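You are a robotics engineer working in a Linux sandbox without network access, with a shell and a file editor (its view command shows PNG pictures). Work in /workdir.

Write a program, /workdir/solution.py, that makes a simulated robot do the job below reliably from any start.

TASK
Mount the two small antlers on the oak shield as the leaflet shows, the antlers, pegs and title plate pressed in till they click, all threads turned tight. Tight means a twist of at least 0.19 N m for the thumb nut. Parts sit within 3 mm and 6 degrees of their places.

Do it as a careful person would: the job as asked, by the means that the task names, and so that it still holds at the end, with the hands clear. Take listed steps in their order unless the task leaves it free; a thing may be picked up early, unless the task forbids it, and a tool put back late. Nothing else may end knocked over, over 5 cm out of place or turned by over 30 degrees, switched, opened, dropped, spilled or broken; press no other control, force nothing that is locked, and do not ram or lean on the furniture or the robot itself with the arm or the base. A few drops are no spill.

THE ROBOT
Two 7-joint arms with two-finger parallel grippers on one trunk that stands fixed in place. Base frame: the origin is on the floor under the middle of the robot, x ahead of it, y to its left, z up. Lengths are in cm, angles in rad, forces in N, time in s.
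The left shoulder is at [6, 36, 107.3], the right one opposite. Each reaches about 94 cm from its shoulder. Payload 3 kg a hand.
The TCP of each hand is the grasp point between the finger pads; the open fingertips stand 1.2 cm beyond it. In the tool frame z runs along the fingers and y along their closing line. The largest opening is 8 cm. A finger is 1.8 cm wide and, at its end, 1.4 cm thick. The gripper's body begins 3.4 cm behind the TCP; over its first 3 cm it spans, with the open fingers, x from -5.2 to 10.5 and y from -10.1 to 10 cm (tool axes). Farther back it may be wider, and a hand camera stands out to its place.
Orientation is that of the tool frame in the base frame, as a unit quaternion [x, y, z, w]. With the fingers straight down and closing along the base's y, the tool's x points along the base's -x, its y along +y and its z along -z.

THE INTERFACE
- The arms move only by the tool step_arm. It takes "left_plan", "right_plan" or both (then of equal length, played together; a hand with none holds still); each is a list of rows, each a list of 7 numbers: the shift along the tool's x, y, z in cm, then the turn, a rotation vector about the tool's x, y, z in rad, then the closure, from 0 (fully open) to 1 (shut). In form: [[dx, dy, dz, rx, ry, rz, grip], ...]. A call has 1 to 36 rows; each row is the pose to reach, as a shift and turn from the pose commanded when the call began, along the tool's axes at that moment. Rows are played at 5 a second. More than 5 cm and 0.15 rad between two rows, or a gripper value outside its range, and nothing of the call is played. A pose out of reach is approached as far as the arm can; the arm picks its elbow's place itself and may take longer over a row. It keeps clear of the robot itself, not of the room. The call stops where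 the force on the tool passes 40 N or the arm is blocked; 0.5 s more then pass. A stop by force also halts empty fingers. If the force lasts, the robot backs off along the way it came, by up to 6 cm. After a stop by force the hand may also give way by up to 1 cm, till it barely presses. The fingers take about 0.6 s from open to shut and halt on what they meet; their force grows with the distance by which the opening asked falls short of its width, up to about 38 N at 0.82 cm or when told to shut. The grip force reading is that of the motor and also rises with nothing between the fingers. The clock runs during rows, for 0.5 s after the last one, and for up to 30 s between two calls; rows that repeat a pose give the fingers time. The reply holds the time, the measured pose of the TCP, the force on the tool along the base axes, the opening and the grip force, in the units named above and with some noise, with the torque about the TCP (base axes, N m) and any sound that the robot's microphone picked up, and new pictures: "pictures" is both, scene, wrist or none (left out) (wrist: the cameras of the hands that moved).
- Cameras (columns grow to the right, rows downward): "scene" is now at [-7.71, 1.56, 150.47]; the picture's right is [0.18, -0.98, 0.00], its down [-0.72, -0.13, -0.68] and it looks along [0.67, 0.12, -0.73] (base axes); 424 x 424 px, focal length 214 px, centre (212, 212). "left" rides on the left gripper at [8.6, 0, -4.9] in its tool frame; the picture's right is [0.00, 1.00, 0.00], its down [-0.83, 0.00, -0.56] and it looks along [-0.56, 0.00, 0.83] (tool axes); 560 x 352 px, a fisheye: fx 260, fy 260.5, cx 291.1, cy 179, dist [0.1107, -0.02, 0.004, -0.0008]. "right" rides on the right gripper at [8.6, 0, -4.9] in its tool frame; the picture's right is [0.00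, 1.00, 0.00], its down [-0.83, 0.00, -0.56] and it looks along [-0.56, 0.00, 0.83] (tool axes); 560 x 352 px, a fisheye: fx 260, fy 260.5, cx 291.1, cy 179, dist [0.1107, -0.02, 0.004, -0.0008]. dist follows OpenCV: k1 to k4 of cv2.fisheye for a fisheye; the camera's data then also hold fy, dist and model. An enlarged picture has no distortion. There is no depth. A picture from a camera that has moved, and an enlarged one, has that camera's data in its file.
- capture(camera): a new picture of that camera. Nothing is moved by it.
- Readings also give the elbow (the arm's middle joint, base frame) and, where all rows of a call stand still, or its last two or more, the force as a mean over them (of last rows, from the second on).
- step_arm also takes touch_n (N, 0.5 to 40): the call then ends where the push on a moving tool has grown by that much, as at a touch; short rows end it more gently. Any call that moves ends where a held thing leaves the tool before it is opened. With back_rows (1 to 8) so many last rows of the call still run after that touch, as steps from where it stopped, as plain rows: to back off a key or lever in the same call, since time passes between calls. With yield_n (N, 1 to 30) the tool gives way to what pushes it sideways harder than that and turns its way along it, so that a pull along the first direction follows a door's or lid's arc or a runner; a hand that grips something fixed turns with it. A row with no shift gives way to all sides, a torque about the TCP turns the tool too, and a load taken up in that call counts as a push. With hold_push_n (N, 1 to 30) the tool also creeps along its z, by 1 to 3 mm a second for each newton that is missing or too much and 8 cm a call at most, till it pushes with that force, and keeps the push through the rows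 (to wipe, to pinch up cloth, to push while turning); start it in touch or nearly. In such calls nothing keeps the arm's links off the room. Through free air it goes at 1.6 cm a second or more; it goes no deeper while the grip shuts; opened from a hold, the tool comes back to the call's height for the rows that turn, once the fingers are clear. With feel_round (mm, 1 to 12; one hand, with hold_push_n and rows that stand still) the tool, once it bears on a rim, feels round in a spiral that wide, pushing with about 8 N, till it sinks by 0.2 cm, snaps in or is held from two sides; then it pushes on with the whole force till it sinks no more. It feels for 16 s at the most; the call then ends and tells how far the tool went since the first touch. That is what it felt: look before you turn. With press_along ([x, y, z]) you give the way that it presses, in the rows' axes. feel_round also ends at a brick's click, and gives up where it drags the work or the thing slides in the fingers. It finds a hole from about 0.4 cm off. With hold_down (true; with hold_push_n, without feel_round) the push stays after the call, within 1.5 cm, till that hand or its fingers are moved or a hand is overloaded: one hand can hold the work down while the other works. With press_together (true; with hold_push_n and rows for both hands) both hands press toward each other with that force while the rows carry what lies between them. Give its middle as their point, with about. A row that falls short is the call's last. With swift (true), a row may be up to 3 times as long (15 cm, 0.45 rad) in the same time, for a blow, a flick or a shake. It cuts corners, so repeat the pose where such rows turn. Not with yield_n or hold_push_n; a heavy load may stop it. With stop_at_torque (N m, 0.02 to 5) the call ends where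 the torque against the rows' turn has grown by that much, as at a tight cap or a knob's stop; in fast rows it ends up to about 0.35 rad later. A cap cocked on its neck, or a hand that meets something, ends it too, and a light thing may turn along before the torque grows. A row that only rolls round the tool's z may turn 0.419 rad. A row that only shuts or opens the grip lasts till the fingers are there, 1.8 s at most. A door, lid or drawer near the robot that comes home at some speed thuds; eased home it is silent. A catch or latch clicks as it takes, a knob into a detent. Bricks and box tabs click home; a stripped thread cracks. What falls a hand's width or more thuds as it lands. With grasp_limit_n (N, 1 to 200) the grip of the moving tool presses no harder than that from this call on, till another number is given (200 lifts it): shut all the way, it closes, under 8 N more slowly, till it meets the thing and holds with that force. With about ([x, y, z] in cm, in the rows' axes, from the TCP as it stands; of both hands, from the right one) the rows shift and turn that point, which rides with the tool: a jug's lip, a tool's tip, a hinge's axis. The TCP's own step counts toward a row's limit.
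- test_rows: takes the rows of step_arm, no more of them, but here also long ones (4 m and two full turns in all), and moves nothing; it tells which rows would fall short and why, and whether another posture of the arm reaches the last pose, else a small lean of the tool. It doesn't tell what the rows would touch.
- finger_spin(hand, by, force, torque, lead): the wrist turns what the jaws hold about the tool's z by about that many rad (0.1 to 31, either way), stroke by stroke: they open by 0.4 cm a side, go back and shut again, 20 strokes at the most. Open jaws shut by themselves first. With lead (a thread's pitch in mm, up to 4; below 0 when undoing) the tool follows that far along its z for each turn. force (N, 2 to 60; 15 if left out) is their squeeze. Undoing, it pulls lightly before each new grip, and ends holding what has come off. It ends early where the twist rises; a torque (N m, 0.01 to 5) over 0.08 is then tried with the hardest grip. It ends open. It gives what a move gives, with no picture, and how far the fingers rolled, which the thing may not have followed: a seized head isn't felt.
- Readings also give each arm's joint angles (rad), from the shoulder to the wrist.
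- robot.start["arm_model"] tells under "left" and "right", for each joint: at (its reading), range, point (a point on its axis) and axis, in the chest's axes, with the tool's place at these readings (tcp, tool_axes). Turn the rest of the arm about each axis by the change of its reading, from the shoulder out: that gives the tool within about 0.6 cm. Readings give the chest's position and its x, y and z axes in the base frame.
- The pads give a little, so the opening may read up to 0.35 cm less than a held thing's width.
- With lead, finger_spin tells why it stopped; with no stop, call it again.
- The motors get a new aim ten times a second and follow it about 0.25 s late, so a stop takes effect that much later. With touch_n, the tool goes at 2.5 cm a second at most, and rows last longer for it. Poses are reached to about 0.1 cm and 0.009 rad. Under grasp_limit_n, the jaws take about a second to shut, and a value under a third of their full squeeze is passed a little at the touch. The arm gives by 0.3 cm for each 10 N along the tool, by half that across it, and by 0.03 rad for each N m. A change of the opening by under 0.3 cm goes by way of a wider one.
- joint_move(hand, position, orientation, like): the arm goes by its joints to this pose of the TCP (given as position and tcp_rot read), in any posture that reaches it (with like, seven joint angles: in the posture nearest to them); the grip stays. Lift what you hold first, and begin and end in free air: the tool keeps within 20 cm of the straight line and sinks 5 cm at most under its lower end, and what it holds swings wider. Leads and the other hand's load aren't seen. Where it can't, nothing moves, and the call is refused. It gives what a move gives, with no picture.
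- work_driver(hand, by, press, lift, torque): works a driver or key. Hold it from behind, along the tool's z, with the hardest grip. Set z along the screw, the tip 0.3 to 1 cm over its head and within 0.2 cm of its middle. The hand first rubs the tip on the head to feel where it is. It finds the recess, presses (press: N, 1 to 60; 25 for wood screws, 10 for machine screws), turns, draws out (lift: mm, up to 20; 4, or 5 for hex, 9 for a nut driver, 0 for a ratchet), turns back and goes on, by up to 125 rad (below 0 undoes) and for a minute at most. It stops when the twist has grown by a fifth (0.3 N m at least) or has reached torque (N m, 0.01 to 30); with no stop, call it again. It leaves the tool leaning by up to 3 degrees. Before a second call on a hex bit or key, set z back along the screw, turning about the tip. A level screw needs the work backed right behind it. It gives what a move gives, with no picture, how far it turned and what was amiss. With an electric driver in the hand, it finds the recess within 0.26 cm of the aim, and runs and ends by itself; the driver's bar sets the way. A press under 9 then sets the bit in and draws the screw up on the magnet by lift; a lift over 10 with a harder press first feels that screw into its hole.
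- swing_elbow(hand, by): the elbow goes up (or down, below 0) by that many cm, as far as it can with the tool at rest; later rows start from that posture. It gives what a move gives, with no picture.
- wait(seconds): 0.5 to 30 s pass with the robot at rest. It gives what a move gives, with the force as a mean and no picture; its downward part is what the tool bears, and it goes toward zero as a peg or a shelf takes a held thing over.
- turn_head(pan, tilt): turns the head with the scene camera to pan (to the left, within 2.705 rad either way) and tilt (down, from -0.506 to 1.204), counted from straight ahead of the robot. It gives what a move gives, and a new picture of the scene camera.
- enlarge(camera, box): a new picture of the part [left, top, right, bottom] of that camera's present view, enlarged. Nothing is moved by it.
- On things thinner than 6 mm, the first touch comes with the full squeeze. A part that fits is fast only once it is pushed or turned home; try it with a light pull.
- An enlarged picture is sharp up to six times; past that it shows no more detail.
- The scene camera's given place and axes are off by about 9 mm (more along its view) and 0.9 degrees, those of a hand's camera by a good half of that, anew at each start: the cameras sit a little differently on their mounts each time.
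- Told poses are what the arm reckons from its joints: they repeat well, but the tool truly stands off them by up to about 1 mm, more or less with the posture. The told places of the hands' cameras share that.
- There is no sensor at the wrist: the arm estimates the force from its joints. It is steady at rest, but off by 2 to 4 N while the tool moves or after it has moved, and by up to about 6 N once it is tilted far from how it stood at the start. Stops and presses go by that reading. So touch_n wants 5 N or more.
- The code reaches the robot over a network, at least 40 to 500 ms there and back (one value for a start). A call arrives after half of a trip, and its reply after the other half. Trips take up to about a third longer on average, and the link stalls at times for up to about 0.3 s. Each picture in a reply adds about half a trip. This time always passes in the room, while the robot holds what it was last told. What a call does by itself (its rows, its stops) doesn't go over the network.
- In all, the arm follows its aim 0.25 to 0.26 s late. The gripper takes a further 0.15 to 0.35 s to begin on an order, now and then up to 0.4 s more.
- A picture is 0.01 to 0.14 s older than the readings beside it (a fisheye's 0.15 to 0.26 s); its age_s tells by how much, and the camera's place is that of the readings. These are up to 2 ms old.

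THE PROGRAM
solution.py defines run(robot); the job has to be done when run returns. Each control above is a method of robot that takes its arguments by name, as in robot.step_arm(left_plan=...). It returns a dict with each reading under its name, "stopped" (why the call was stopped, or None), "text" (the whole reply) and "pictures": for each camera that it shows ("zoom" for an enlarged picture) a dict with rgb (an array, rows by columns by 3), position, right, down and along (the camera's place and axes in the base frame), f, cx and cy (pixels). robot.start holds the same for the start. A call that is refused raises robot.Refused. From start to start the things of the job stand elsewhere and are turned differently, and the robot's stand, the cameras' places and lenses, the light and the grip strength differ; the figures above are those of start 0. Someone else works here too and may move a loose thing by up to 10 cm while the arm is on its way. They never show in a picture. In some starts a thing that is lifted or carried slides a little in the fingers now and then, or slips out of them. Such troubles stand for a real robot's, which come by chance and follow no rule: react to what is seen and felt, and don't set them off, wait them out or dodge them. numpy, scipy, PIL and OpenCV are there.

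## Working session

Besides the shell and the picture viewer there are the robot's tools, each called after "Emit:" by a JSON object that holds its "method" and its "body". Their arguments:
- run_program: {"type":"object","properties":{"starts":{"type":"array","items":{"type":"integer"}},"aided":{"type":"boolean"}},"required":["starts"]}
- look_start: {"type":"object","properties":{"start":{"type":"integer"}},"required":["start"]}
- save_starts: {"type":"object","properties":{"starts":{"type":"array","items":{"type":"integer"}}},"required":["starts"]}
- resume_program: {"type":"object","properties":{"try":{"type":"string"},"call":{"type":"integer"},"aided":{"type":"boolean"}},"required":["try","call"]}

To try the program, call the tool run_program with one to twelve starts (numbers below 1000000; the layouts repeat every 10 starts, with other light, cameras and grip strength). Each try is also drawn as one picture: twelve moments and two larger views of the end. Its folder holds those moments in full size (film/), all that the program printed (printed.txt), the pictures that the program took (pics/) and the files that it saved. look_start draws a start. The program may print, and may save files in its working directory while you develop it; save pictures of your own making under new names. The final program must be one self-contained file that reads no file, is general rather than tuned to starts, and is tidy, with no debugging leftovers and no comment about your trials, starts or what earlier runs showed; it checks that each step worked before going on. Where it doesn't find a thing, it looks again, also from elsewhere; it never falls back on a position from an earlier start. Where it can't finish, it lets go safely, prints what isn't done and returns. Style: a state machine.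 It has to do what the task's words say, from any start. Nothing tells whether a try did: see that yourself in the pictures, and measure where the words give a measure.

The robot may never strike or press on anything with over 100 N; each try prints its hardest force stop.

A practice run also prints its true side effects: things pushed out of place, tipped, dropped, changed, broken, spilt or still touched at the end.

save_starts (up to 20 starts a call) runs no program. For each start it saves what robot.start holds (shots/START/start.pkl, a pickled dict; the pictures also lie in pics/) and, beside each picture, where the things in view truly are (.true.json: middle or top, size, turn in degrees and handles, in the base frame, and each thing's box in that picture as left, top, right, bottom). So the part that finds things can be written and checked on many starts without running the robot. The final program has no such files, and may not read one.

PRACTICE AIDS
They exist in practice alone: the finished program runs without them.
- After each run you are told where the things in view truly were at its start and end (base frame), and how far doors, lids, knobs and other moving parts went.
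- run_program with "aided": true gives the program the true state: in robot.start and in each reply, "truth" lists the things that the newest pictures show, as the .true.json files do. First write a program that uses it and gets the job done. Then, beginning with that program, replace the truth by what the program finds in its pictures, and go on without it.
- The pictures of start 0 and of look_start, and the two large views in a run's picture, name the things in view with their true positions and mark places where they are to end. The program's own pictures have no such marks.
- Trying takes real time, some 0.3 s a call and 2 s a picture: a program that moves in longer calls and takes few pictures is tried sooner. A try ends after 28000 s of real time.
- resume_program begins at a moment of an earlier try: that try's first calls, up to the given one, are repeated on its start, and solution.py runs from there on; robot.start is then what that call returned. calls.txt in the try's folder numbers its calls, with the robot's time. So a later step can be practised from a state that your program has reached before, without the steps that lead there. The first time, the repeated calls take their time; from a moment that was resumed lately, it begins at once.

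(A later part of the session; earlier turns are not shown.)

```bash
cd /workdir/dev; cat s1_base.py s2b_kit.py s4_arm.py
```

```text
import re
from functools import cached_property, lru_cache
from itertools import chain, islice, product

import numpy as np
import cv2
from numpy.linalg import norm
from scipy.interpolate import CubicSpline
from scipy.ndimage import distance_transform_edt, maximum_filter
from scipy.optimize import least_squares
from scipy.spatial import ConvexHull
from scipy.spatial.transform import Rotation

# ---------------------------------------------------------------- geometry

UP = np.array([0.0, 0.0, 1.0])
DOWN = np.diag([-1.0, 1.0, -1.0])


def unit(v):
    v = np.asarray(v, float)
    return v / np.maximum(norm(v, axis=-1, keepdims=True), 1e-12)


def rot(x=0.0, y=0.0, z=0.0):
    return cv2.Rodrigues(np.array([x, y, z], float))[0]


def rotvec(R):
    return Rotation.from_matrix(R).as_rotvec()


def frame(p=(0, 0, 0), R=np.eye(3)):
    T = np.eye(4)
    T[:3, :3], T[:3, 3] = R, p
    return T


def flat(x, y, z, yaw=0.0):
    return frame((x, y, z), rot(z=yaw))


def twist(v):
    return frame(v[:3], rot(*v[3:]))


def inv(T):
    return frame(-T[:3, :3].T @ T[:3, 3], T[:3, :3].T)


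def apply(T, P):
    return np.asarray(P, float) @ T[:3, :3].T + T[:3, 3]


def shifted(T, d):
    return frame(T[:3, 3] + np.asarray(d, float), T[:3, :3])


def backed(hand, by):
    return hand @ flat(0, 0, -by)


def yaw_of(T):
    return float(np.arctan2(T[1, 0], T[0, 0]))


def tilt_of(T):
    return float(np.arccos(np.clip(T[2, 2], -1, 1)))


def lying(T, z):
    """The pose T made level at the height z."""
    return flat(T[0, 3], T[1, 3], z, yaw_of(T))


def wrap(a):
    return (a + np.pi) % (2 * np.pi) - np.pi


def swing(a, b):
    """The smallest rotation that takes direction a to direction b."""
    axis = np.cross(a, b)
    return rot(*(unit(axis) * np.arctan2(norm(axis), np.dot(a, b))))


def gap(A, B):
    """Distance and angle between two poses."""
    return norm(A[:3, 3] - B[:3, 3]), norm(rotvec(A[:3, :3].T @ B[:3, :3]))

# ---------------------------------------------------------------- the kit, in cm

TABLE = 74.0
FACE = 2.0
STUDS = [(-6.2, 6.3), (6.2, 6.3)]
STUD_TOP = 7.0
THREAD = 0.6        # how far a nut has to be screwed down
PEG_HOLES = [(-6.2, -3.7), (6.2, -3.7), (0.0, -7.2)]
PLATE_HOLES = [(-2.8, 0.0), (2.8, 0.0)]
BOSSES = [(-2.25, 0.0), (2.25, 0.0)]
SHIELD_HALF = [(0, -11.7), (4.1, -10.3), (7.5, -8.0), (9.9, -4.8), (11.15, -1.0), (11.45, 4.0),
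               (11.45, 10.2), (9.5, 12.0), (4.0, 12.9), (0, 13.2)]
PEG_PROFILE = [(0.0, 0.48), (1.2, 0.48), (1.21, 0.9), (1.8, 0.9), (2.25, 0.63), (4.1, 0.66),
               (4.6, 1.2), (5.4, 1.2), (5.65, 0.95), (5.8, 0.4)]
BEAM = [(0.03, 0.03, 1.0, 1.22), (0.18, 0.26, 1.88, 1.11), (0.92, 1.05, 3.36, 1.04), (2.65, 2.59, 4.79, 0.97),
        (4.99, 4.78, 5.73, 0.92), (7.22, 8.51, 6.6, 0.72), (6.87, 12.02, 7.78, 0.4), (6.14, 13.52, 8.54, 0.17)]
TINE = [(4.29, 6.57, 6.31, 0.62), (3.57, 8.26, 6.68, 0.46), (2.67, 10.12, 6.93, 0.2)]
BROW = [(0.93, 2.76, 4.43, 0.52), (0.53, 3.96, 4.75, 0.37), (0.09, 5.1, 4.89, 0.19)]
TENON = (0.48, 1.85)
LETTERING = np.array([[' .:+#'.index(shade) for shade in row] for row in (     # on the plate, in cells of 1 by 1.5 mm
    '  .......  ...    ..   ....                              ',
    ' .++:::+#+:#++++:++::::+#+:. .+++#::++..:.:+:...:++::.   ',
    ' .##:..+#::##+#+:+#+:..:#:.   +#+#+:#+....+#:   .###+.   ',
    ' .##:..+#::####+.::++:.:#:    +#:+#:##:...+#:   .####+.  ',
    ' .++...:+::++:++:::::..:+:.  .:+:++.:++::..::::.:++::+:  ',
    '                  ..                                     ')], np.float32)

GRAIN = np.array([      # how the walnut's streaks at the block's +x end differ from those at its -x end, every 2 mm
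    0.54, -0.5, 0.4, 0.79, -0.55, -1.34, -0.56, 0.36, 0.11, 0.21, 0.03, -0.06, 0.48, 0.39, 0.71, 0.06, -1.15, 0.08])


def make_shield():
    s = Shape('oak')
    outline = np.array(SHIELD_HALF + [(-x, y) for x, y in SHIELD_HALF[-2:0:-1]])
    s.rim(outline, FACE, step=0.4)
    s.rim(outline, 0.0, -1, 0.3, 0.8)
    for x, y in PEG_HOLES:
        s.hole(circle(0.52, x, y), FACE)
    for x, y in PLATE_HOLES:
        s.hole(circle(0.26, x, y), FACE, 0.6)
    s.prism(outline, 0, FACE, 1.0)
    for x, y in STUDS:
        s.lathe([(FACE + 0.2, 0.3), (STUD_TOP - 0.1, 0.3)], x, y, 0.7, 0.2)
        s.prism(circle(0.3, x, y, 8), FACE, STUD_TOP)
    return s


def make_sheet(colour, a, b, r, thick, windows=()):
    s = Shape(colour, 2)
    outline = oblong(a, b, r)
    s.rim(outline, thick)
    s.rim(outline, 0.0, -1, 0.4, 0.5)
    for x, _ in STUDS:
        s.hole(circle(0.355, x), thick, 2.0, 0.08)
    for x, _ in windows:
        s.hole(circle(1.13, x), thick, 1.0, 0.2)
        s.openings.append((x, 0, 1.13))
    s.prism(outline, 0, thick)
    return s


def make_block():
    s = Shape('walnut', 2)
    outline = oblong(8.08, 2.48, 1.65)
    s.rim(outline, 2.36, 1, (0.6, 0.25))
    s.rim(outline, 0.15, -1, (0.9, 0.3), 0.5)
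    for x, _ in STUDS:
        s.hole(circle(0.35, x), 2.4, 2.0, 0.08)
        s.hole(circle(0.35, x), 0.0, 2.0, 0.08, -1)
    for x, _ in BOSSES:
        s.hole(oblong(0.52, 0.52, 0, x), 3.55, 2.0, 0.12)
        s.prism(circle(1.05, x), 2.4, 3.55)
    s.prism(outline, 0, 2.4)
    s.ups += [(0, 1, 0), (0, -1, 0), -UP]
    s.exact = True
    return s


def make_ring(colour, outer, inner, thick):
    s = Shape(colour, 0)
    s.rim(circle(outer, n=64), thick, step=0.12)
    s.rim(circle(outer, n=64), 0.0, -1, 0.25, 0.15)
    s.hole(circle(inner, n=48), thick, step=0.1)
    s.hole(circle(inner, n=48), 0.0, step=0.1, face=-1)
    s.prism(circle(outer), 0, thick)
    s.openings.append((0, 0, inner))
    return s


def make_nut():
    s = Shape('brass', 0)
    s.rim(circle(1.17, n=64), 1.6, 1, (1.0, 0.4), 0.12)
    s.rim(circle(1.2, n=64), 0.62, -1, (0.9, 0.6), 0.15)
    s.hole(circle(0.3), 1.6, 1.5, 0.07)
    s.lathe([(0.65, 1.21), (1.5, 1.21)], weight=0.6)
    s.lathe([(0.05, 0.68), (0.55, 0.68)], step=0.08)
    s.rim(circle(0.68), 0.0, -1, step=0.1)
    s.hole(circle(0.3), 0.0, 1.5, 0.07, -1)
    s.prism(circle(1.22), 0.6, 1.6)
    s.prism(circle(0.7), 0, 0.6)
    s.ups += [(0.77, 0, 0.64), (1, 0, 0), -UP]
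    s.exact = True
    return s


def make_plate():
    s = Shape('gilt', 2)
    s.rim(oblong(3.59, 1.19), 1.7, 1, (1.0, 0.2), 0.12)
    s.rim(oblong(3.59, 1.19), 1.2, -1, (1.5, 0.4), 0.2)
    s.prism(oblong(3.6, 1.2), 1.2, 1.7)
    for x, _ in PLATE_HOLES:
        s.lathe([(0.0, 0.22), (1.1, 0.22)], x)
        s.prism(circle(0.22, x, 0, 8), 0, 1.2)
    s.ups += [(0, 0.775, 0.632), (0, -0.775, 0.632), -UP]
    s.exact = True
    return s


def make_peg():
    s = Shape('walnut', 0)
    s.lathe(PEG_PROFILE, step=0.1)
    s.rim(circle(0.48), 0.0, -1, 0.3, 0.1)
    s.rim(circle(0.9), 1.2, -1, 1.5, 0.1)
    s.rim(circle(1.2), 4.6, -1, 0.6, 0.2)
    s.rim(circle(1.17), 5.5, 1, 0.2, 0.2)
    s.balls = np.array([(0, 0, z, r) for z, r in ((1.7, 0.75), (2.3, 0.63), (2.9, 0.64), (3.5, 0.65), (4.1, 0.7))]
                       + [(x, y, 5.0, 0.55) for x, y in circle(0.62, n=12)]
                       + [(x, y, 1.5, 0.32) for x, y in circle(0.58, n=14)] + [(0, 0, 5.0, 0.85)])
    for r, low, high in ((0.48, 0, 1.2), (0.9, 1.2, 2.0), (0.66, 2.0, 4.4), (1.2, 4.4, 5.7)):
        s.prism(circle(r, n=12), low, high)
    s.ups += [(0.996, 0, 0.088)]
    return s


def make_antler(side, tines):
    """side is 1 for the antler that spreads toward its own +x, -1 for its mirror image."""
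    s = Shape('bone')
    for knots in [BEAM] + tines:
        s.tube(np.array(knots) * [side, 1, 1, 1])
    h, length = TENON
    sides = [np.array(n, float) for n in ((1, 0, 0), (0, 1, 0), (-1, 0, 0), (0, -1, 0))]
    for a, b in zip(sides, sides[1:] + sides[:1]):
        corner = h * (a + b)
        s.line(corner - length * UP, corner, a, b, 2.0, 20)
        s.line(corner - length * UP, h * (a - b) - length * UP, a, -UP, 2.0, 10)
    burr = circle(1.47, n=48)
    out = level(unit(burr), 0)
    s.edges = np.vstack([s.edges, np.c_[level(burr, 0.25), np.cross(UP, out), unit(out - 2 * UP), unit(out + 0.7 * UP),
                                        np.ones((len(burr), 2))]])
    s.balls = np.vstack([s.balls, [(x, y, 0.35, 0.38) for x, y in circle(1.05, n=20)], [(0, 0, 0.6, 0.7)]])
    s.prism(oblong(h, h), -length, 0)
    s.prism(circle(1.5), 0, 0.6)
    s.ups = [(x * side, y, z) for x, y, z in ((0.305, -0.657, 0.69), (0.68, -0.6, 0.43), (0.38, 0.17, -0.91),
                                              (-0.05, 0.55, -0.83), (-0.74, 0.67, -0.03))]
    return s


def make_board():
    s = Shape('pine')
    outline = oblong(12.5, 5.5, 0.4)
    s.rim(outline, 1.6, step=0.4)
    s.rim(outline, 0.0, -1, 0.3, 0.8)
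    for x, r in ((-9.5, 0.57), (-4.0, 0.57), (1.5, 0.57), (5.0, 0.33), (10.6, 0.33)):
        s.hole(circle(r, x, 3.0), 1.6)
    s.prism(outline, 0, 1.6)
    s.prism(oblong(12.0, 0.7, 0, 0, -2.8), 1.6, 2.3)
    return s


def make_tray():
    s = Shape('pine', 2)
    s.rim(oblong(10.0, 7.5), 0.4, step=0.4)
    s.prism(oblong(10.0, 7.5), 0, 0.4)
    for x in (-4.5, 4.5):
        s.rim(oblong(0.4, 7.5, 0, x), 1.6, 1, 0.5)
        s.prism(oblong(0.4, 7.5, 0, x), 0.4, 1.6)
    return s


SHAPES = {
    'shield': make_shield(), 'board': make_board(), 'tray': make_tray(),
    'pad': make_sheet('felt', 9.3, 3.0, 2.05, 0.5), 'cover': make_sheet('oak', 8.1, 2.5, 1.65, 0.4, BOSSES),
    'block': make_block(), 'washer': make_ring('steel', 1.25, 0.335, 0.4),
    'collar': make_ring('brass', 1.74, 1.11, 0.6), 'nut': make_nut(), 'plate': make_plate(), 'peg': make_peg(),
    'forked antler': make_antler(-1, [TINE]), 'three-point antler': make_antler(1, [TINE, BROW]),
}


# ---------------------------------------------------------------- arms

POSTURE = [0.0, -0.3, 0.0, 2.5, 0.0, 0.8, 0.0]      # the joints of an arm that waits with its elbow up


def hand_pose(p, yaw, lean=(0.0, 0.0, 0.0)):
    """The tool pointing down with its camera behind it, seen along yaw, then turned by lean."""
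    return frame(p, rot(*lean) @ rot(z=yaw) @ DOWN)


class Arm:
    """One arm with its gripper and camera."""

    def __init__(self, robot, side, reply):
        self.robot, self.side = robot, side
        self.sign = 1 if side == 'left' else -1
        self.shoulder = np.array(reply['chest position']) + [6.0, 36.0 * self.sign, 0.0]
        self.camera = Camera()
        self.grip = 0.0
        self.load = None            # the thing that it holds
        self.grasp = None           # the tool's pose in the frame of that thing
        self.clicked = False        # whether a catch was heard to take, and not to give since
        self.read(reply)

    @property
    def pose(self):
        return shifted(self.told, self.camera.rise * UP)

    def read(self, reply):
        side = self.side
        if side + '_position' in reply:
            self.told = frame(reply[side + '_position'], Rotation.from_quat(reply[side + '_tcp_rot']).as_matrix())
            self.width = reply[side + '_width']
            joints = reply[side + '_joint angles']
            self.wound = self.sign * (joints[6] + np.pi / 4)
            self.twisted = max(abs(joints[0]), abs(joints[2]), abs(joints[4])) > 2.0
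        for sound in re.findall(r'\b(snap|click|pop)\b', ' '.join(re.findall('heard:.*', reply['text']))):
            self.clicked = sound != 'pop'
        if self.load:
            self.load.pose = self.pose @ inv(self.grasp)
            if 'left the tool' in reply['text']:
                self.load = None
        return reply

    def hold(self, thing, T):
        """Notes that the thing, which stands at T, is in the hand."""
        self.load, self.grasp, thing.pose = thing, inv(T) @ self.pose, T

    def bearing(self, p, z):
        """The yaw at which a hand at p that points along z has its wrist in the middle of its range."""
        angle = np.arctan2(p[..., 1] - self.shoulder[1], p[..., 0] - self.shoulder[0])
        return angle - self.sign * np.pi / 4 + z[..., 0] * np.sin(angle) - z[..., 1] * np.cos(angle)

    def roll(self, T):
        x, z = T[..., :3, 0], T[..., :3, 2]
        back = x - (z - UP) * x[..., 2:] / np.minimum(z[..., 2:] - 1, -1e-6)
        return wrap(np.arctan2(-back[..., 1], -back[..., 0]) - self.bearing(T[..., :3, 3], z))

    def wrist(self, T):
        """The middle of the wrist for tool poses, and the axis that it bends about."""
        z = T[..., :3, 2]
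        flange = T[..., :3, 3] - 20.7 * z
        axis = unit(np.cross(z, self.shoulder - flange))
        return flange + 8.8 * np.cross(axis, z), axis

    def strain(self, T, most=0.95):
        """How awkward tool poses are: infinite where they are out of reach or lean by more than most."""
        lean = np.arccos(np.clip(-T[..., 2, 2], -1, 1))
        roll = np.abs(self.roll(T)) + 0.7 * np.maximum(lean - 0.8, 0)
        stretch = norm(self.wrist(T)[0] - self.shoulder, axis=-1)
        cost = (2.5 * lean ** 2 + np.interp(stretch, [68.5, 71.0, 71.65], [0, 0.7, 5])
                + np.interp(roll, [0, 2.4, 2.7, 3.08], [0, 0.1, 0.5, 4]))
        return np.where((lean < most) & (roll < 3.08) & (stretch < 71.65), cost, np.inf)

    def way(self, poses, pace):
        """Poses on the way through the given ones, each of which is repeated, with the wrist kept in its range."""
        way, roll = [self.pose], self.wound
        for B in poses:
            A = way[-1]
            lean_a, lean_b = (rotvec(swing(-UP, T[:3, 2])) for T in (A, B))
            start = roll + wrap(self.roll(A) - roll)
            shift, turn = gap(A, B)
            roll = start + wrap(self.roll(B) - start) if turn < 0.4 else self.roll(B)
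            n = int(max(shift / pace, 1.1 * max(turn, abs(roll - start)) / 0.14)) + 1
            while True:
                leg = [A]
                for t in np.arange(1, n + 1) / n:
                    p, lean = A[:3, 3] + t * (B[:3, 3] - A[:3, 3]), lean_a + t * (lean_b - lean_a)
                    leg.append(hand_pose(p, start + t * (roll - start) + self.bearing(p, -rot(*lean)[:, 2]), lean))
                if max(gap(a, b)[1] for a, b in zip(leg, leg[1:])) < 0.14:
                    break
                n += 1 + n // 8
            way += leg[1:] + [B]
        return way[1:]

    def rows(self, way):
        steps = [inv(self.pose) @ T for T in way]
        return [[*map(float, S[:3, 3]), *map(float, rotvec(S[:3, :3])), float(self.grip)] for S in steps]

    def reaches(self, *poses):
        """Whether it can move through the poses."""
        way = self.way(poses, 4.0)
        rows = self.rows(way[::-1][::1 + len(way) // 36][::-1])
        return 'fall short' not in self.robot.test_rows(**{self.side + '_plan': rows})['text']

    def play(self, rows, **options):
        return self.read(self.robot.step_arm(**{self.side + '_plan': rows}, **options))

    def go(self, *poses, pace=4.0, **options):
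        """Moves through the poses, by pace cm a row."""
        way = self.way(poses, pace)
        while True:
            n = 1
            while n < min(36, len(way)) and gap(self.pose, way[n])[1] < 2.4:
                n += 1
            now, way = way[:n], way[n:]
            reply = self.play(self.rows(now), **options)
            if reply['stopped'] or not way:
                return reply

    def settle(self, T):
        """Moves to a pose nearby and takes out what the arm falls short."""
        reply = self.go(T, pace=2.0)
        shift, turn = gap(self.pose, T)
        if not reply['stopped'] and (shift > 0.025 or turn > 0.004):
            reply = self.go(T)
        return reply

    def untwist(self):
        """Takes up its usual posture again, in free air."""
        self.read(self.robot.joint_move(hand=self.side, position=self.told[:3, 3].tolist(), like=POSTURE,
                                        orientation=Rotation.from_matrix(self.told[:3, :3]).as_quat().tolist()))

    def aim_jaws(self, width):
        """Sets the opening for the moves to come."""
        self.grip = float(np.clip(1 - width / 8.0, 0, 1))

    def jaws(self, width, force=200.0):
        self.aim_jaws(width)
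        return self.play(self.rows([self.pose] * 2), grasp_limit_n=force)

    def feel(self, force, width):
        """Pushes straight down and feels round for a hole, in a spiral of that many mm."""
        down = [float(v) for v in -self.pose[2, :3]]
        return self.play(self.rows([self.pose] * 3), hold_push_n=force, feel_round=width, press_along=down)

    def push(self, force, sway=0.0):
        """Pushes straight down for a moment, while the hand goes once round a circle of the radius sway."""
        down = [float(v) for v in -self.pose[2, :3]]
        way = [shifted(self.pose, step) for step in level(circle(sway, n=6), 0)] + [self.pose] * 2
        return self.play(self.rows(way), hold_push_n=force, press_along=down)

    def spin(self, by, force, torque):
        """Screws in what is between the fingers, and tells whether the twist rose to that torque."""
        reply = self.read(self.robot.finger_spin(hand=self.side, by=by, force=force, torque=torque, lead=1.0))
        self.aim_jaws(self.width)
        return 'rose to the torque' in reply['text']

    def look(self):
        load = [(self.load.shape, inv(self.grasp))] if self.load else []
        reply = self.read(self.robot.capture(camera=self.side))
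        return View(reply['pictures'][self.side], self.camera, self.width, load)
```

```bash
cd /workdir/dev; cat s5_plan.py
```

```text
# ---------------------------------------------------------------- grasps and room

FINGER_BOXES = np.array([((-0.9, 0.0, -0.6), (0.9, 1.4, 1.2)), ((-1.05, 0.6, -1.3), (1.05, 2.0, -0.6)),
                         ((-1.05, 1.1, -3.4), (1.05, 2.6, -1.3))])
BODY_BOXES = np.array([((-2.0, -10.1, -4.2), (2.0, 10.1, -3.4)), ((-2.8, -10.1, -10.5), (2.8, 10.1, -4.2)),
                       ((-5.2, -1.8, -11.0), (-2.8, 1.8, -4.2)), ((2.8, -2.0, -11.0), (7.5, 2.0, -5.5)),
                       ((7.5, -1.5, -11.0), (11.0, 1.5, -4.4)), ((-4.4, -4.4, -21.0), (4.4, 4.4, -11.0))])
SPARE = 1.1         # how much wider than a thing the fingers open round it


def skin(boxes, step):
    """Points on the front faces and on the upright sides of boxes."""
    points = []
    for low, high in boxes:
        counts = np.ceil((high - low) / [step, step, 2 * step]).astype(int) + 1
        p = np.stack(np.meshgrid(*map(np.linspace, low, high, counts)), -1).reshape(-1, 3)
        points.append(p[(p[:, :2] == low[:2]).any(1) | (p == high).any(1)])
    return np.vstack(points)


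FINGER_SKIN, BODY_SKIN = skin(FINGER_BOXES, 0.75), skin(BODY_BOXES, 2.0)
WRIST_SKIN = np.vstack([level(circle(5.4, n=16)[1:8], z) for z in np.linspace(-8, 8, 7)])


def finger_skin(widths, spare):
    """Points on both fingers for each of the widths, the fingers being anywhere up to spare wider."""
    opening = widths[:, None] + np.minimum(spare, 8 - widths)[:, None] * (FINGER_SKIN[:, 1] > 0.7)
    finger = FINGER_SKIN + opening[..., None] * [0, 0.5, 0]
    return np.concatenate([finger, finger * [1, -1, 1]], 1)


def hands_clear(first, second):
    """Whether two hands, each a grasp and its width, can both come, open and go without touching each other."""
    def distance(points, boxes):
        return norm(np.maximum(np.maximum(boxes[:, :1] - points, points - boxes[:, 1:]), 0), axis=2).min()

    for back, ((A, a), (B, b)) in product((0.0, 1.5, 3.5, 6.0), ((first, second), (second, first))):
        T = inv(A) @ backed(B, back)
        tips, body = apply(T, finger_skin(np.array([b]), SPARE)[0]), apply(T, BODY_SKIN)
        folded = np.c_[tips[:, 0], np.abs(tips[:, 1]) - a / 2, tips[:, 2]]
        if (distance(folded, FINGER_BOXES + [[0, 0, 0], [0, SPARE / 2, 0]]) < 0.35
                or distance(tips, BODY_BOXES) < 1.0 or distance(body, BODY_BOXES) < 2.5):
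            return False
    return True


class Grasps:
    """Tool poses in a thing's frame, each with the width between the fingers and a cost."""

    def __init__(self, poses, widths, costs):
        self.poses, self.widths, self.costs = np.array(poses), np.array(widths), np.array(costs, float)

    def best(self, count, costs, more=0.0):
        """Those with the least sum of costs and more, if that is finite; costs become theirs."""
        order = np.argsort(costs + more, kind='stable')
        order = order[np.isfinite(costs + more)[order]][:count]
        return Grasps(self.poses[order], self.widths[order], costs[order])


def pinches(shape, places):
    """All ways to pinch a shape at places of (middle, closing line, width, depths along the fingers, cost)."""
    turns, rows = np.array([rot(y=a) @ rot(z=b) for a in np.radians(np.arange(0, 360, 5)) for b in (0, np.pi)]), []
    for middle, line, width, depths, cost in places:
        R = swing(np.array([0.0, 1.0, 0.0]), unit(line)) @ DOWN @ turns
        x, y, z = np.moveaxis((shape.body - middle) @ R, -1, 0)
        inside = [(np.abs(x) < high[0] + 0.1) & (np.abs(y) > width / 2 + low[1] + 0.35)
                  & (np.abs(y) < width / 2 + high[1] + 0.7) for low, high in FINGER_BOXES]
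        inside += [(x > low[0] - 0.5) & (x < high[0] + 0.5) & (np.abs(y) < high[1] + 0.6) for low, high in BODY_BOXES]
        fronts = np.r_[FINGER_BOXES[:, 1, 2], BODY_BOXES[:, 1, 2] + 0.4]
        least = np.max([front - np.where(mask, z, np.inf).min(1) for mask, front in zip(inside, fronts)], 0)
        rows += [(frame(middle - depth * turn[:, 2], turn), width, cost + 0.8 * (depth - depths[0]))
                 for depth in depths for turn in R[least <= depth]]
    return Grasps(*zip(*rows))


def round_beam(side, stations, depths):
    """Places round an antler's beam, at stations of (number of the knot, cost)."""
    spline = CubicSpline(np.arange(len(BEAM)), np.array(BEAM) * [side, 1, 1, 1])
    return [(spline(s)[:3], swing(UP, unit(spline(s, 1)[:3])) @ line, 2 * spline(s)[3], depths, cost)
            for s, cost in stations for line in level(circle(1, n=36)[:18], 0)]


class Part:
    """How a kind of part is held and mounted."""

    def __init__(self, seats, squeeze, entry, drop, ending, places, top=None, handles=None):
        self.seats = [flat(x, y, FACE + z) for x, y, z in seats]
        self.squeeze = squeeze      # the fingers' force
        self.entry = entry          # its height over its seat when it begins to go on or in
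        self.drop = drop            # the greatest height over its seat at which it may be let go
        self.ending = ending        # 'rest', 'screw' or 'click'
        self.places = places        # where it is pinched to be mounted
        self.handles = handles or places    # where it is pinched to be moved about
        self.top = top              # where fingers press on it: their height and their opening


def across(height, width, depths, line=(0, 1, 0), cost=0.0):
    return [(height * UP, np.array(line, float), width, depths, cost)]


def on_mount(offsets, z):
    return [(x, STUDS[0][1], z) for x, _ in offsets]


def antler(side, boss):
    places = round_beam(side, ((1.3, 0.0), (1.5, 0.1), (1.75, 0.3), (2.0, 0.8), (2.4, 2.0)), (0.0, 0.3, 0.55))
    handles = round_beam(side, ((1.5, 0.3), (2.0, 0.2), (2.5, 0.2), (3.0, 0.4), (3.5, 1.0), (5.0, 6.0)), (0.1, 0.4, 0.65))
    handles += [place for line in ((1, 0, 0), (0, 1, 0)) for place in across(-1.1, 2 * TENON[0], (0.2, 0.5), line)]
    return Part(on_mount([boss], 4.05), 200, TENON[1], 0.0, 'click', places, handles=handles)


PARTS = {       # in the leaflet's order
    'pad': Part(on_mount([(0, 0)], 0.0), 12, 5.0, 0.5, 'rest', across(0.25, 6.0, (0.55, 0.8, 1.05)), (0.5, 0.0)),
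    'block': Part(on_mount([(0, 0)], 0.5), 35, 4.5, 0.3, 'rest',
                  across(1.2, 5.0, (0.45, 0.85, 1.25))
                  + [((x, 0, 1.2), (0, 1, 0), 5.0, (0.45, 0.85), 4.0) for x in (-3.0, 3.0)], (2.4, 0.0),
                  [((x, 0, 1.2), line, width, (0.0, 0.45, 0.85, 1.25), 0.4 * abs(x)) for x in (-4.6, 0, 4.6)
                   for line, width in (((0, 1, 0), 5.0), (UP, 2.4))]),
    'cover': Part(on_mount([(0, 0)], 2.9), 12, 2.1, 0.35, 'rest', across(0.2, 5.0, (0.65, 0.9, 1.1)), (0.4, 0.0)),
    'washer': Part(on_mount(STUDS, 3.3), 15, 1.7, 0.7, 'rest', across(0.2, 2.5, (0.55, 0.8, 1.1)), (0.4, 1.0)),
    'nut': Part(on_mount(STUDS, 3.7 + THREAD), 20, 0.7, 0.1, 'screw', across(1.15, 2.4, (0.45, 0.7, 0.95))),
    'collar': Part(on_mount(BOSSES, 3.3), 20, 0.75, 0.35, 'rest', across(0.3, 3.5, (0.65, 1.0)), (0.6, 2.5)),
    'plate': Part([(0, 0, -1.2)], 30, 1.2, 0.7, 'click',
                  across(1.45, 7.2, (0.7, 1.05), (1, 0, 0)) + across(1.45, 2.4, (0.45, 0.7, 1.05))
                  + [((x, 0, 1.45), (0, 1, 0), 2.4, (0.7, 1.05), 1.2) for x in (-2.2, 2.2)], (1.7, 0.0)),
    'peg': Part([(x, y, -1.2) for x, y in PEG_HOLES], 200, 1.2, 0.0, 'click', across(5.0, 2.35, (0.1, 0.4, 0.8))
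                + across(3.2, 1.3, (0.0, 0.4, 0.7), cost=4.0), (5.8, 0.0)),
    'forked antler': antler(-1, BOSSES[0]),
    'three-point antler': antler(1, BOSSES[1]),
}


@lru_cache(None)
def grasps_of(kind, mounting):
    return pinches(SHAPES[kind], PARTS[kind].places if mounting else PARTS[kind].handles)


class Room:
    """A map of how high things stand over the table, the leaflet's stand at its back included."""
    LOW, HIGH, STEP = np.array([30.0, -60.0]), np.array([125.0, 100.0]), 0.2

    def __init__(self, covers, back, floor=0.0, shunned=()):
        xy, self.shunned = grid(self.LOW, self.HIGH, self.STEP), shunned
        self.maps = {0: (TABLE + np.clip(2.7 * (xy[..., 0] - back), floor, 45)).astype(np.float32)}
        for shape, T in covers:
            body = apply(T, shape.body)
            (a, b), (c, d) = self.cells(body.min(0) - 0.5), self.cells(body.max(0) + 0.5)
            patch = self.maps[0][a:c, b:d]
            patch[:] = np.maximum(patch, shape.heights(T, xy[a:c, b:d].reshape(-1, 2))[1].reshape(patch.shape))

    def cells(self, points):
        return np.rint((np.clip(points[..., :2], self.LOW, self.HIGH - 0.5) - self.LOW) / self.STEP).astype(np.int32)

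    def lift(self, points, margin):
        """How far rows of points have to rise to be over all that stands within margin of them."""
        if margin not in self.maps:
            size = 2 * int(round(margin / self.STEP)) + 1
            self.maps[margin] = cv2.dilate(self.maps[0], cv2.getStructuringElement(cv2.MORPH_ELLIPSE, (size, size)))
        cells = self.cells(points)
        return (self.maps[margin][cells[..., 0], cells[..., 1]] - points[..., 2]).max(-1)

    def hand_lifts(self, arm, hands, widths, spare, margins):
        """The same for a hand in each pose and for each margin, its fingers anywhere up to spare wider."""
        turned, at = hands[:, :3, :3].transpose(0, 2, 1), hands[:, None, :3, 3]
        tips = finger_skin(widths, spare) @ turned + at
        middle, axis = arm.wrist(hands)
        wrist = WRIST_SKIN @ np.stack([unit(np.cross(axis, UP)), np.cross(axis, unit(np.cross(axis, UP))), axis], 1)
        body = np.concatenate([BODY_SKIN @ turned + at, wrist + middle[:, None]], 1)
        return np.array([np.maximum(self.lift(tips, m) + 0.04, self.lift(body, m + 0.6) + m + 0.1) for m in margins])


BARE = Room([], np.inf)


class Options:
    """What it costs an arm to hold a thing in each of some poses by each of some grasps."""

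    def __init__(self, arm, room, poses, grasps, spare=SPARE, drop=0.0):
        self.arm, self.poses, self.grasps = arm, poses, grasps
        self.hands = np.array(poses)[:, None] @ grasps.poses
        self.costs, self.lifts = arm.strain(self.hands), np.zeros(self.hands.shape[:2])
        for T in room.shunned:
            S = inv(T) @ self.hands
            self.costs += 2.0 * (norm(S[..., :3, 3], axis=-1) < 3) * (np.minimum(abs(S[..., 1, 1]), S[..., 2, 2]) > 0.9)
        ok = np.isfinite(self.costs)
        if ok.any():
            lifts = room.hand_lifts(arm, self.hands[ok], grasps.widths[np.nonzero(ok)[1]], spare, (0.2, 0.6, 1.2))
            lifts = np.maximum(lifts, 0)
            costs = np.where(lifts <= drop, lifts + [[1.5], [0.3], [0.0]], np.inf)
            self.costs[ok] += costs.min(0)
            self.lifts[ok] = np.take_along_axis(lifts, costs.argmin(0)[None], 0)[0]

    def onward(self, count):
        """The cheapest grasps, with the cost of this stage added to theirs."""
        return self.grasps.best(count, self.grasps.costs + self.costs.min(0))

    def best(self):
        """The least cost, with the indices of its pose and its grasp."""
        total = self.costs + self.grasps.costs
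        if not total.size:
            return np.inf, 0, 0
        i, k = np.unravel_index(np.argmin(total), total.shape)
        return total[i, k], i, k


# ---------------------------------------------------------------- plans

NEAR = 78.6         # an upright tool works well up to this far from its shoulder
RELAY = 1.5         # the cost of setting a thing down and picking it up again
HANDOVER = 6.0      # the cost of passing it from hand to hand


class Plan:
    """An arm takes a thing by a grasp and brings it to its seat, or else to the pose spot.

    There it sets it down, or holds it out for the other arm, which goes on by the plan then.
    """

    def __init__(self, cost, arm, grasp, width, spot=None, then=None):
        self.cost, self.arm, self.grasp, self.width, self.spot, self.then = cost, arm, grasp, width, spot, then


def holdable(shape, T):
    """The poses from which a shape's grasps are counted: a round one can be taken from any side."""
    return [T] if shape.turns else shape.alike(T)


def seatings(kind, T):
    """The poses in which a part is rightly in the seat T."""
    return [T] if kind in READERS else SHAPES[kind].alike(T)


def cheapest(plans):
    return min((plan for plan in plans if plan and np.isfinite(plan.cost)), key=lambda plan: plan.cost, default=None)


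def first_holds(arms, room, kind, T, mounting):
    """For each arm that can pick up the part at T, the grasps by which it can."""
    poses, grasps = holdable(SHAPES[kind], T), grasps_of(kind, mounting)
    return usable((arm, Options(arm, room, poses, grasps).onward(1500)) for arm in arms)


def usable(holds):
    return [(arm, grasps) for arm, grasps in holds if len(grasps.costs)]


def resting_ups(shape):
    """The directions that can point up when a thing is laid down from a grasp."""
    mirrored = [np.array(up) * [-1, 1, 1] for up in shape.ups if up[0] and not shape.turns]
    return [np.array(up, float) for up in shape.ups + mirrored]


def table_costs(arm, shape, up, grasps):
    """What each grasp costs on a thing that lies handy on a bare table, with its direction up on top."""
    poses = [flat(*(arm.shoulder[:2] + [58, 0]), TABLE, yaw) @ shape.resting(up) for yaw in (0, np.pi)]
    return Options(arm, BARE, poses, grasps).costs.min(0)


def plan_direct(picks, room, kind, seat):
    plans = []
    for arm, grasps in picks:
        cost, _, k = Options(arm, room, seatings(kind, seat), grasps, 0.7, PARTS[kind].drop).best()
        if np.isfinite(cost):
            plans.append(Plan(cost, arm, grasps.poses[k], grasps.widths[k]))
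    return cheapest(plans)


def free_spots(room, table, shape, up, arms, start):
    """Lists of poses in which a shape can lie free on the table, each at one place, the handiest first."""
    rest = shape.resting(up)
    rest = shifted(rest, -apply(rest, [0, 0, 0]) * [1, 1, 0])
    foot = spread(apply(rest, shape.body), 150) * [1, 1, 0]
    xy = grid(table[0] + 4, table[1] - 4, 2.5).reshape(-1, 2)
    cost = 0.02 * norm(xy - start[:2, 3], axis=1)
    cost += sum(0.2 * np.maximum(norm(xy - arm.shoulder[:2], axis=1) - NEAR + 3, 0) for arm in arms)
    cost += 0.6 * (room.lift(level(xy, TABLE)[:, None], 4.0) > 0.1)
    for x, y in xy[np.argsort(cost)]:
        poses = [flat(x, y, TABLE, yaw) for yaw in np.arange(24) * np.pi / 12]
        feet = np.array([apply(T, foot) for T in poses])
        inside = ((feet[..., :2] > table[0] + 2) & (feet[..., :2] < table[1] - 2)).all((1, 2))
        poses = [T @ rest for T, free in zip(poses, inside & (room.lift(feet, 1.6) < 0.1)) if free]
        if poses:
            yield poses


def plan_relay(picks, room, table, kind, T, up, goals=()):
    """The best way to set a thing down with its direction up on top, to be picked up again as one of the goals asks."""
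    def fitting(holds):
        return usable((arm, grasps.best(50, grasps.costs, table_costs(arm, shape, up, grasps))) for arm, grasps in holds)

    shape, plans = SHAPES[kind], []
    spun = not shape.turns and not up[0]
    for (arm, grasps), (taker, onward) in product(fitting(picks), fitting(goals) if goals else [(None, None)]):
        found = len(plans)
        for poses in islice(free_spots(room, table, shape, up, {arm, taker or arm}, T), 120):
            put = Options(arm, room, poses, grasps, 0.7, 0.15)
            if taker and np.isfinite(put.best()[0]):
                then = (Options(taker, room, poses, onward).costs + onward.costs).min(1, keepdims=True)
                put.costs += then.min() if spun else then
            cost, i, k = put.best()
            if np.isfinite(cost):
                cost += RELAY + 0.02 * gap(T, poses[i])[0] + (not np.allclose(up, shape.ups[0]))
                plans.append(Plan(cost, arm, grasps.poses[k], grasps.widths[k], poses[i]))
                if len(plans) == found + 12:
                    break
    return cheapest(plans)


def plan_down(picks, room, table, kind, T):
    """The best way to set a thing down anywhere and anyhow."""
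    return cheapest(plan_relay(picks, room, table, kind, T, up) for up in resting_ups(SHAPES[kind]))


def meetings(room, table, shape, givers, takers):
    """Poses over the table in which two hands, each an arm, grasp and width, can hold a thing; by their costs."""
    (giver, first, _), (taker, second, _) = givers, takers
    middle = (first[:3, 3] + second[:3, 3]) / 2
    level_ = frame(R=swing(unit(first[:3, 2] - second[:3, 2]), np.array([0.0, taker.sign, 0.0]))) @ flat(*-middle)
    turns = np.array([twist([0, 0, 0, dip, 0, yaw]) @ twist([0, 0, 0, 0, roll, 0]) @ level_ for dip in (0, 0.3, -0.3)
                      for yaw in (0, 0.4, -0.4) for roll in np.arange(24) * np.pi / 12])
    places = np.array([flat(table[0, 0] + x, y, TABLE + 8) for x, y in ((10, -8), (14, 0), (10, 8))])
    poses = (places[:, None] @ turns).reshape(-1, 4, 4)
    costs = giver.strain(poses @ first, 1.7) + taker.strain(poses @ second, 1.7)
    best = np.argsort(costs)[:60]
    poses, costs = poses[best], costs[best]
    lifts = [room.lift(np.array([apply(T, shape.body) for T in poses]), 2.0)]
    lifts += [room.hand_lifts(arm, poses @ backed(grasp, back), np.full(len(poses), width), 3.0, (1.6,))[0]
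              for arm, grasp, width in (givers, takers) for back in (0.0, 12.0)]
    lifts = np.max(lifts, 0) + 1.8
    costs = costs + 0.25 * lifts
    return [(costs[k], shifted(poses[k], lifts[k] * UP)) for k in np.argsort(costs)]


def pairings(shape, holds, onward):
    """Pairs of grasps by which two hands can hold a shape at once, the best first.

    Gives the cost, the index of the one among holds, and the other with its width.
    """
    holds_, onward = holds.poses[:600], onward.best(300, onward.costs)
    turns = np.array([np.eye(4)] if shape.turns else shape.alike(np.eye(4))[::2])
    seconds = (turns[:, None] @ onward.poses).reshape(-1, 4, 4)
    index = np.tile(np.arange(len(onward.costs)), len(turns))
    facing = np.interp(holds_[:, :3, 2] @ seconds[:, :3, 2].T, [-0.6, -0.2, 0.2, 0.5], [0, 0.5, 4, 99])
    costs = holds.costs[:600, None] + onward.costs[index] + facing + HANDOVER
    order = np.argsort(costs, None)[:np.count_nonzero(costs < 50)]
    for i, k in zip(*np.unravel_index(np.r_[order[:300], order[np.sort(spread(np.arange(300, len(order)), 2500))]], costs.shape)):
        second = seconds[k], onward.widths[index[k]]
        if hands_clear((holds.poses[i], holds.widths[i]), second):
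            yield costs[i, k], i, second


def plan_handover(picks, room, table, kind, goals):
    """The best way for one hand to take a thing and hand it to the other as one of the goals asks."""
    shape, plans = SHAPES[kind], []
    for (giver, holds), (taker, onward) in product(picks, goals):
        for cost, i, second in islice(pairings(shape, holds, onward), 12 * (giver is not taker)):
            first = holds.poses[i], holds.widths[i]
            more, spot = meetings(room, table, shape, (giver, *first), (taker, *second))[0]
            plans.append(Plan(cost + 0.15 * more, giver, *first, spot, Plan(0.0, taker, *second)))
    return cheapest(plans)


def step_back(arms, kind, goals):
    """For each arm, the grasps from which a relay or a handover leads to one of the goals."""
    shape, handles, earlier = SHAPES[kind], grasps_of(kind, False), []
    ups = resting_ups(shape)
    rests = [min((table_costs(arm, shape, up, onward) + onward.costs).min() for arm, onward in goals) for up in ups]
    for arm in arms:
        lying_costs = [table_costs(arm, shape, up, handles) for up in ups]
        costs = handles.costs + RELAY + np.min([put + rest for put, rest in zip(lying_costs, rests)], 0)
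        for more, onward in product([0.0, *lying_costs], [onward for taker, onward in goals if taker is not arm]):
            order = np.argsort(handles.costs + more, kind='stable')
            for cost, i, _ in islice(pairings(shape, handles.best(600, handles.costs, more), onward), 60):
                costs[order[i]] = min(costs[order[i]], cost)
        earlier.append((arm, handles.best(len(costs), costs)))
    return usable(earlier)


def plan_part(arms, room, table, kind, T, seat, held=None):
    """How to bring the part at T to its seat, or a step nearer to it; None if no arm can."""
    if held:
        picks, places = [held], grasps_of(kind, True).poses[:, :3, 3]
        best = plan_direct(picks, room, kind, seat) if norm(places - held[1].poses[0, :3, 3], axis=1).min() < 0.8 else None
    else:
        picks = first_holds(arms, room, kind, T, False)
        best = plan_direct(first_holds(arms, room, kind, T, True), room, kind, seat)
    goals = usable((arm, Options(arm, room, seatings(kind, seat), grasps_of(kind, True), 0.7, PARTS[kind].drop).onward(300))
                   for arm in arms)
    goals = sorted(goals, key=lambda goal: goal[1].costs[0])[:1]
    for steps, enough in enumerate((5.0, 12.0, 20.0)):
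        if best and (best.cost < enough or held) or not picks:
            break
        goals = step_back(arms, kind, goals) if steps and goals else goals
        for up in resting_ups(SHAPES[kind]) if goals else ():
            if not best or best.cost > 4.5:
                best = cheapest([best, plan_relay(picks, room, table, kind, T, up, goals)])
        if not best or best.cost > HANDOVER + 3:
            best = cheapest([best, plan_handover(picks, room, table, kind, goals)])
        if held and not best and not steps:
            best = plan_relay(picks, room, table, kind, T, resting_ups(SHAPES[kind])[0])
    return best


def overreach(arm, shield):
    """How much farther than is good the studs stand from the arm's shoulder."""
    return np.maximum(norm(apply(shield, level(STUDS, 0))[:, :2] - arm.shoulder[:2], axis=1) - NEAR, 0)


def plan_draw(arm, shield, fixed, loose):
    """The stud to draw the shield nearer by, the way to draw it, and the poses that the shield passes."""
    foot, options = SHAPES['shield'].body * [1, 1, 0], []
    for stud in level(STUDS, 6.3):
        toward = unit((arm.shoulder - apply(shield, stud)) * [1, 1, 0])
        for step in (0.5 * rot(z=angle) @ toward for angle in np.linspace(-0.8, 0.8, 9)):
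            way, blocked = [shield], False
            for n in range(1, 25):
                at = apply(way[-1], stud)
                r = (at - apply(way[-1], [0, 1.2, 0]))[:2]
                turn = (r[0] * step[1] - r[1] * step[0]) / (55 + r @ r)
                way.append(flat(*(at + step), turn) @ flat(*-at) @ way[-1])
                if fixed.lift(apply(way[-1], foot), 0.6) > 0.1:
                    break
                blocked |= loose.lift(apply(way[-1], foot), 1.0) > 0.1
                shift, turn = gap(shield, way[-1])
                cost = overreach(arm, way[-1]).sum() + 0.1 * shift + 0.5 * turn + 0.02 * n + 0.7 * blocked
                options.append((cost, stud, n * step, list(way)))
    if not options:
        raise Trouble('the shield is hemmed in')
    return min(options, key=lambda option: option[0])[1:]
```

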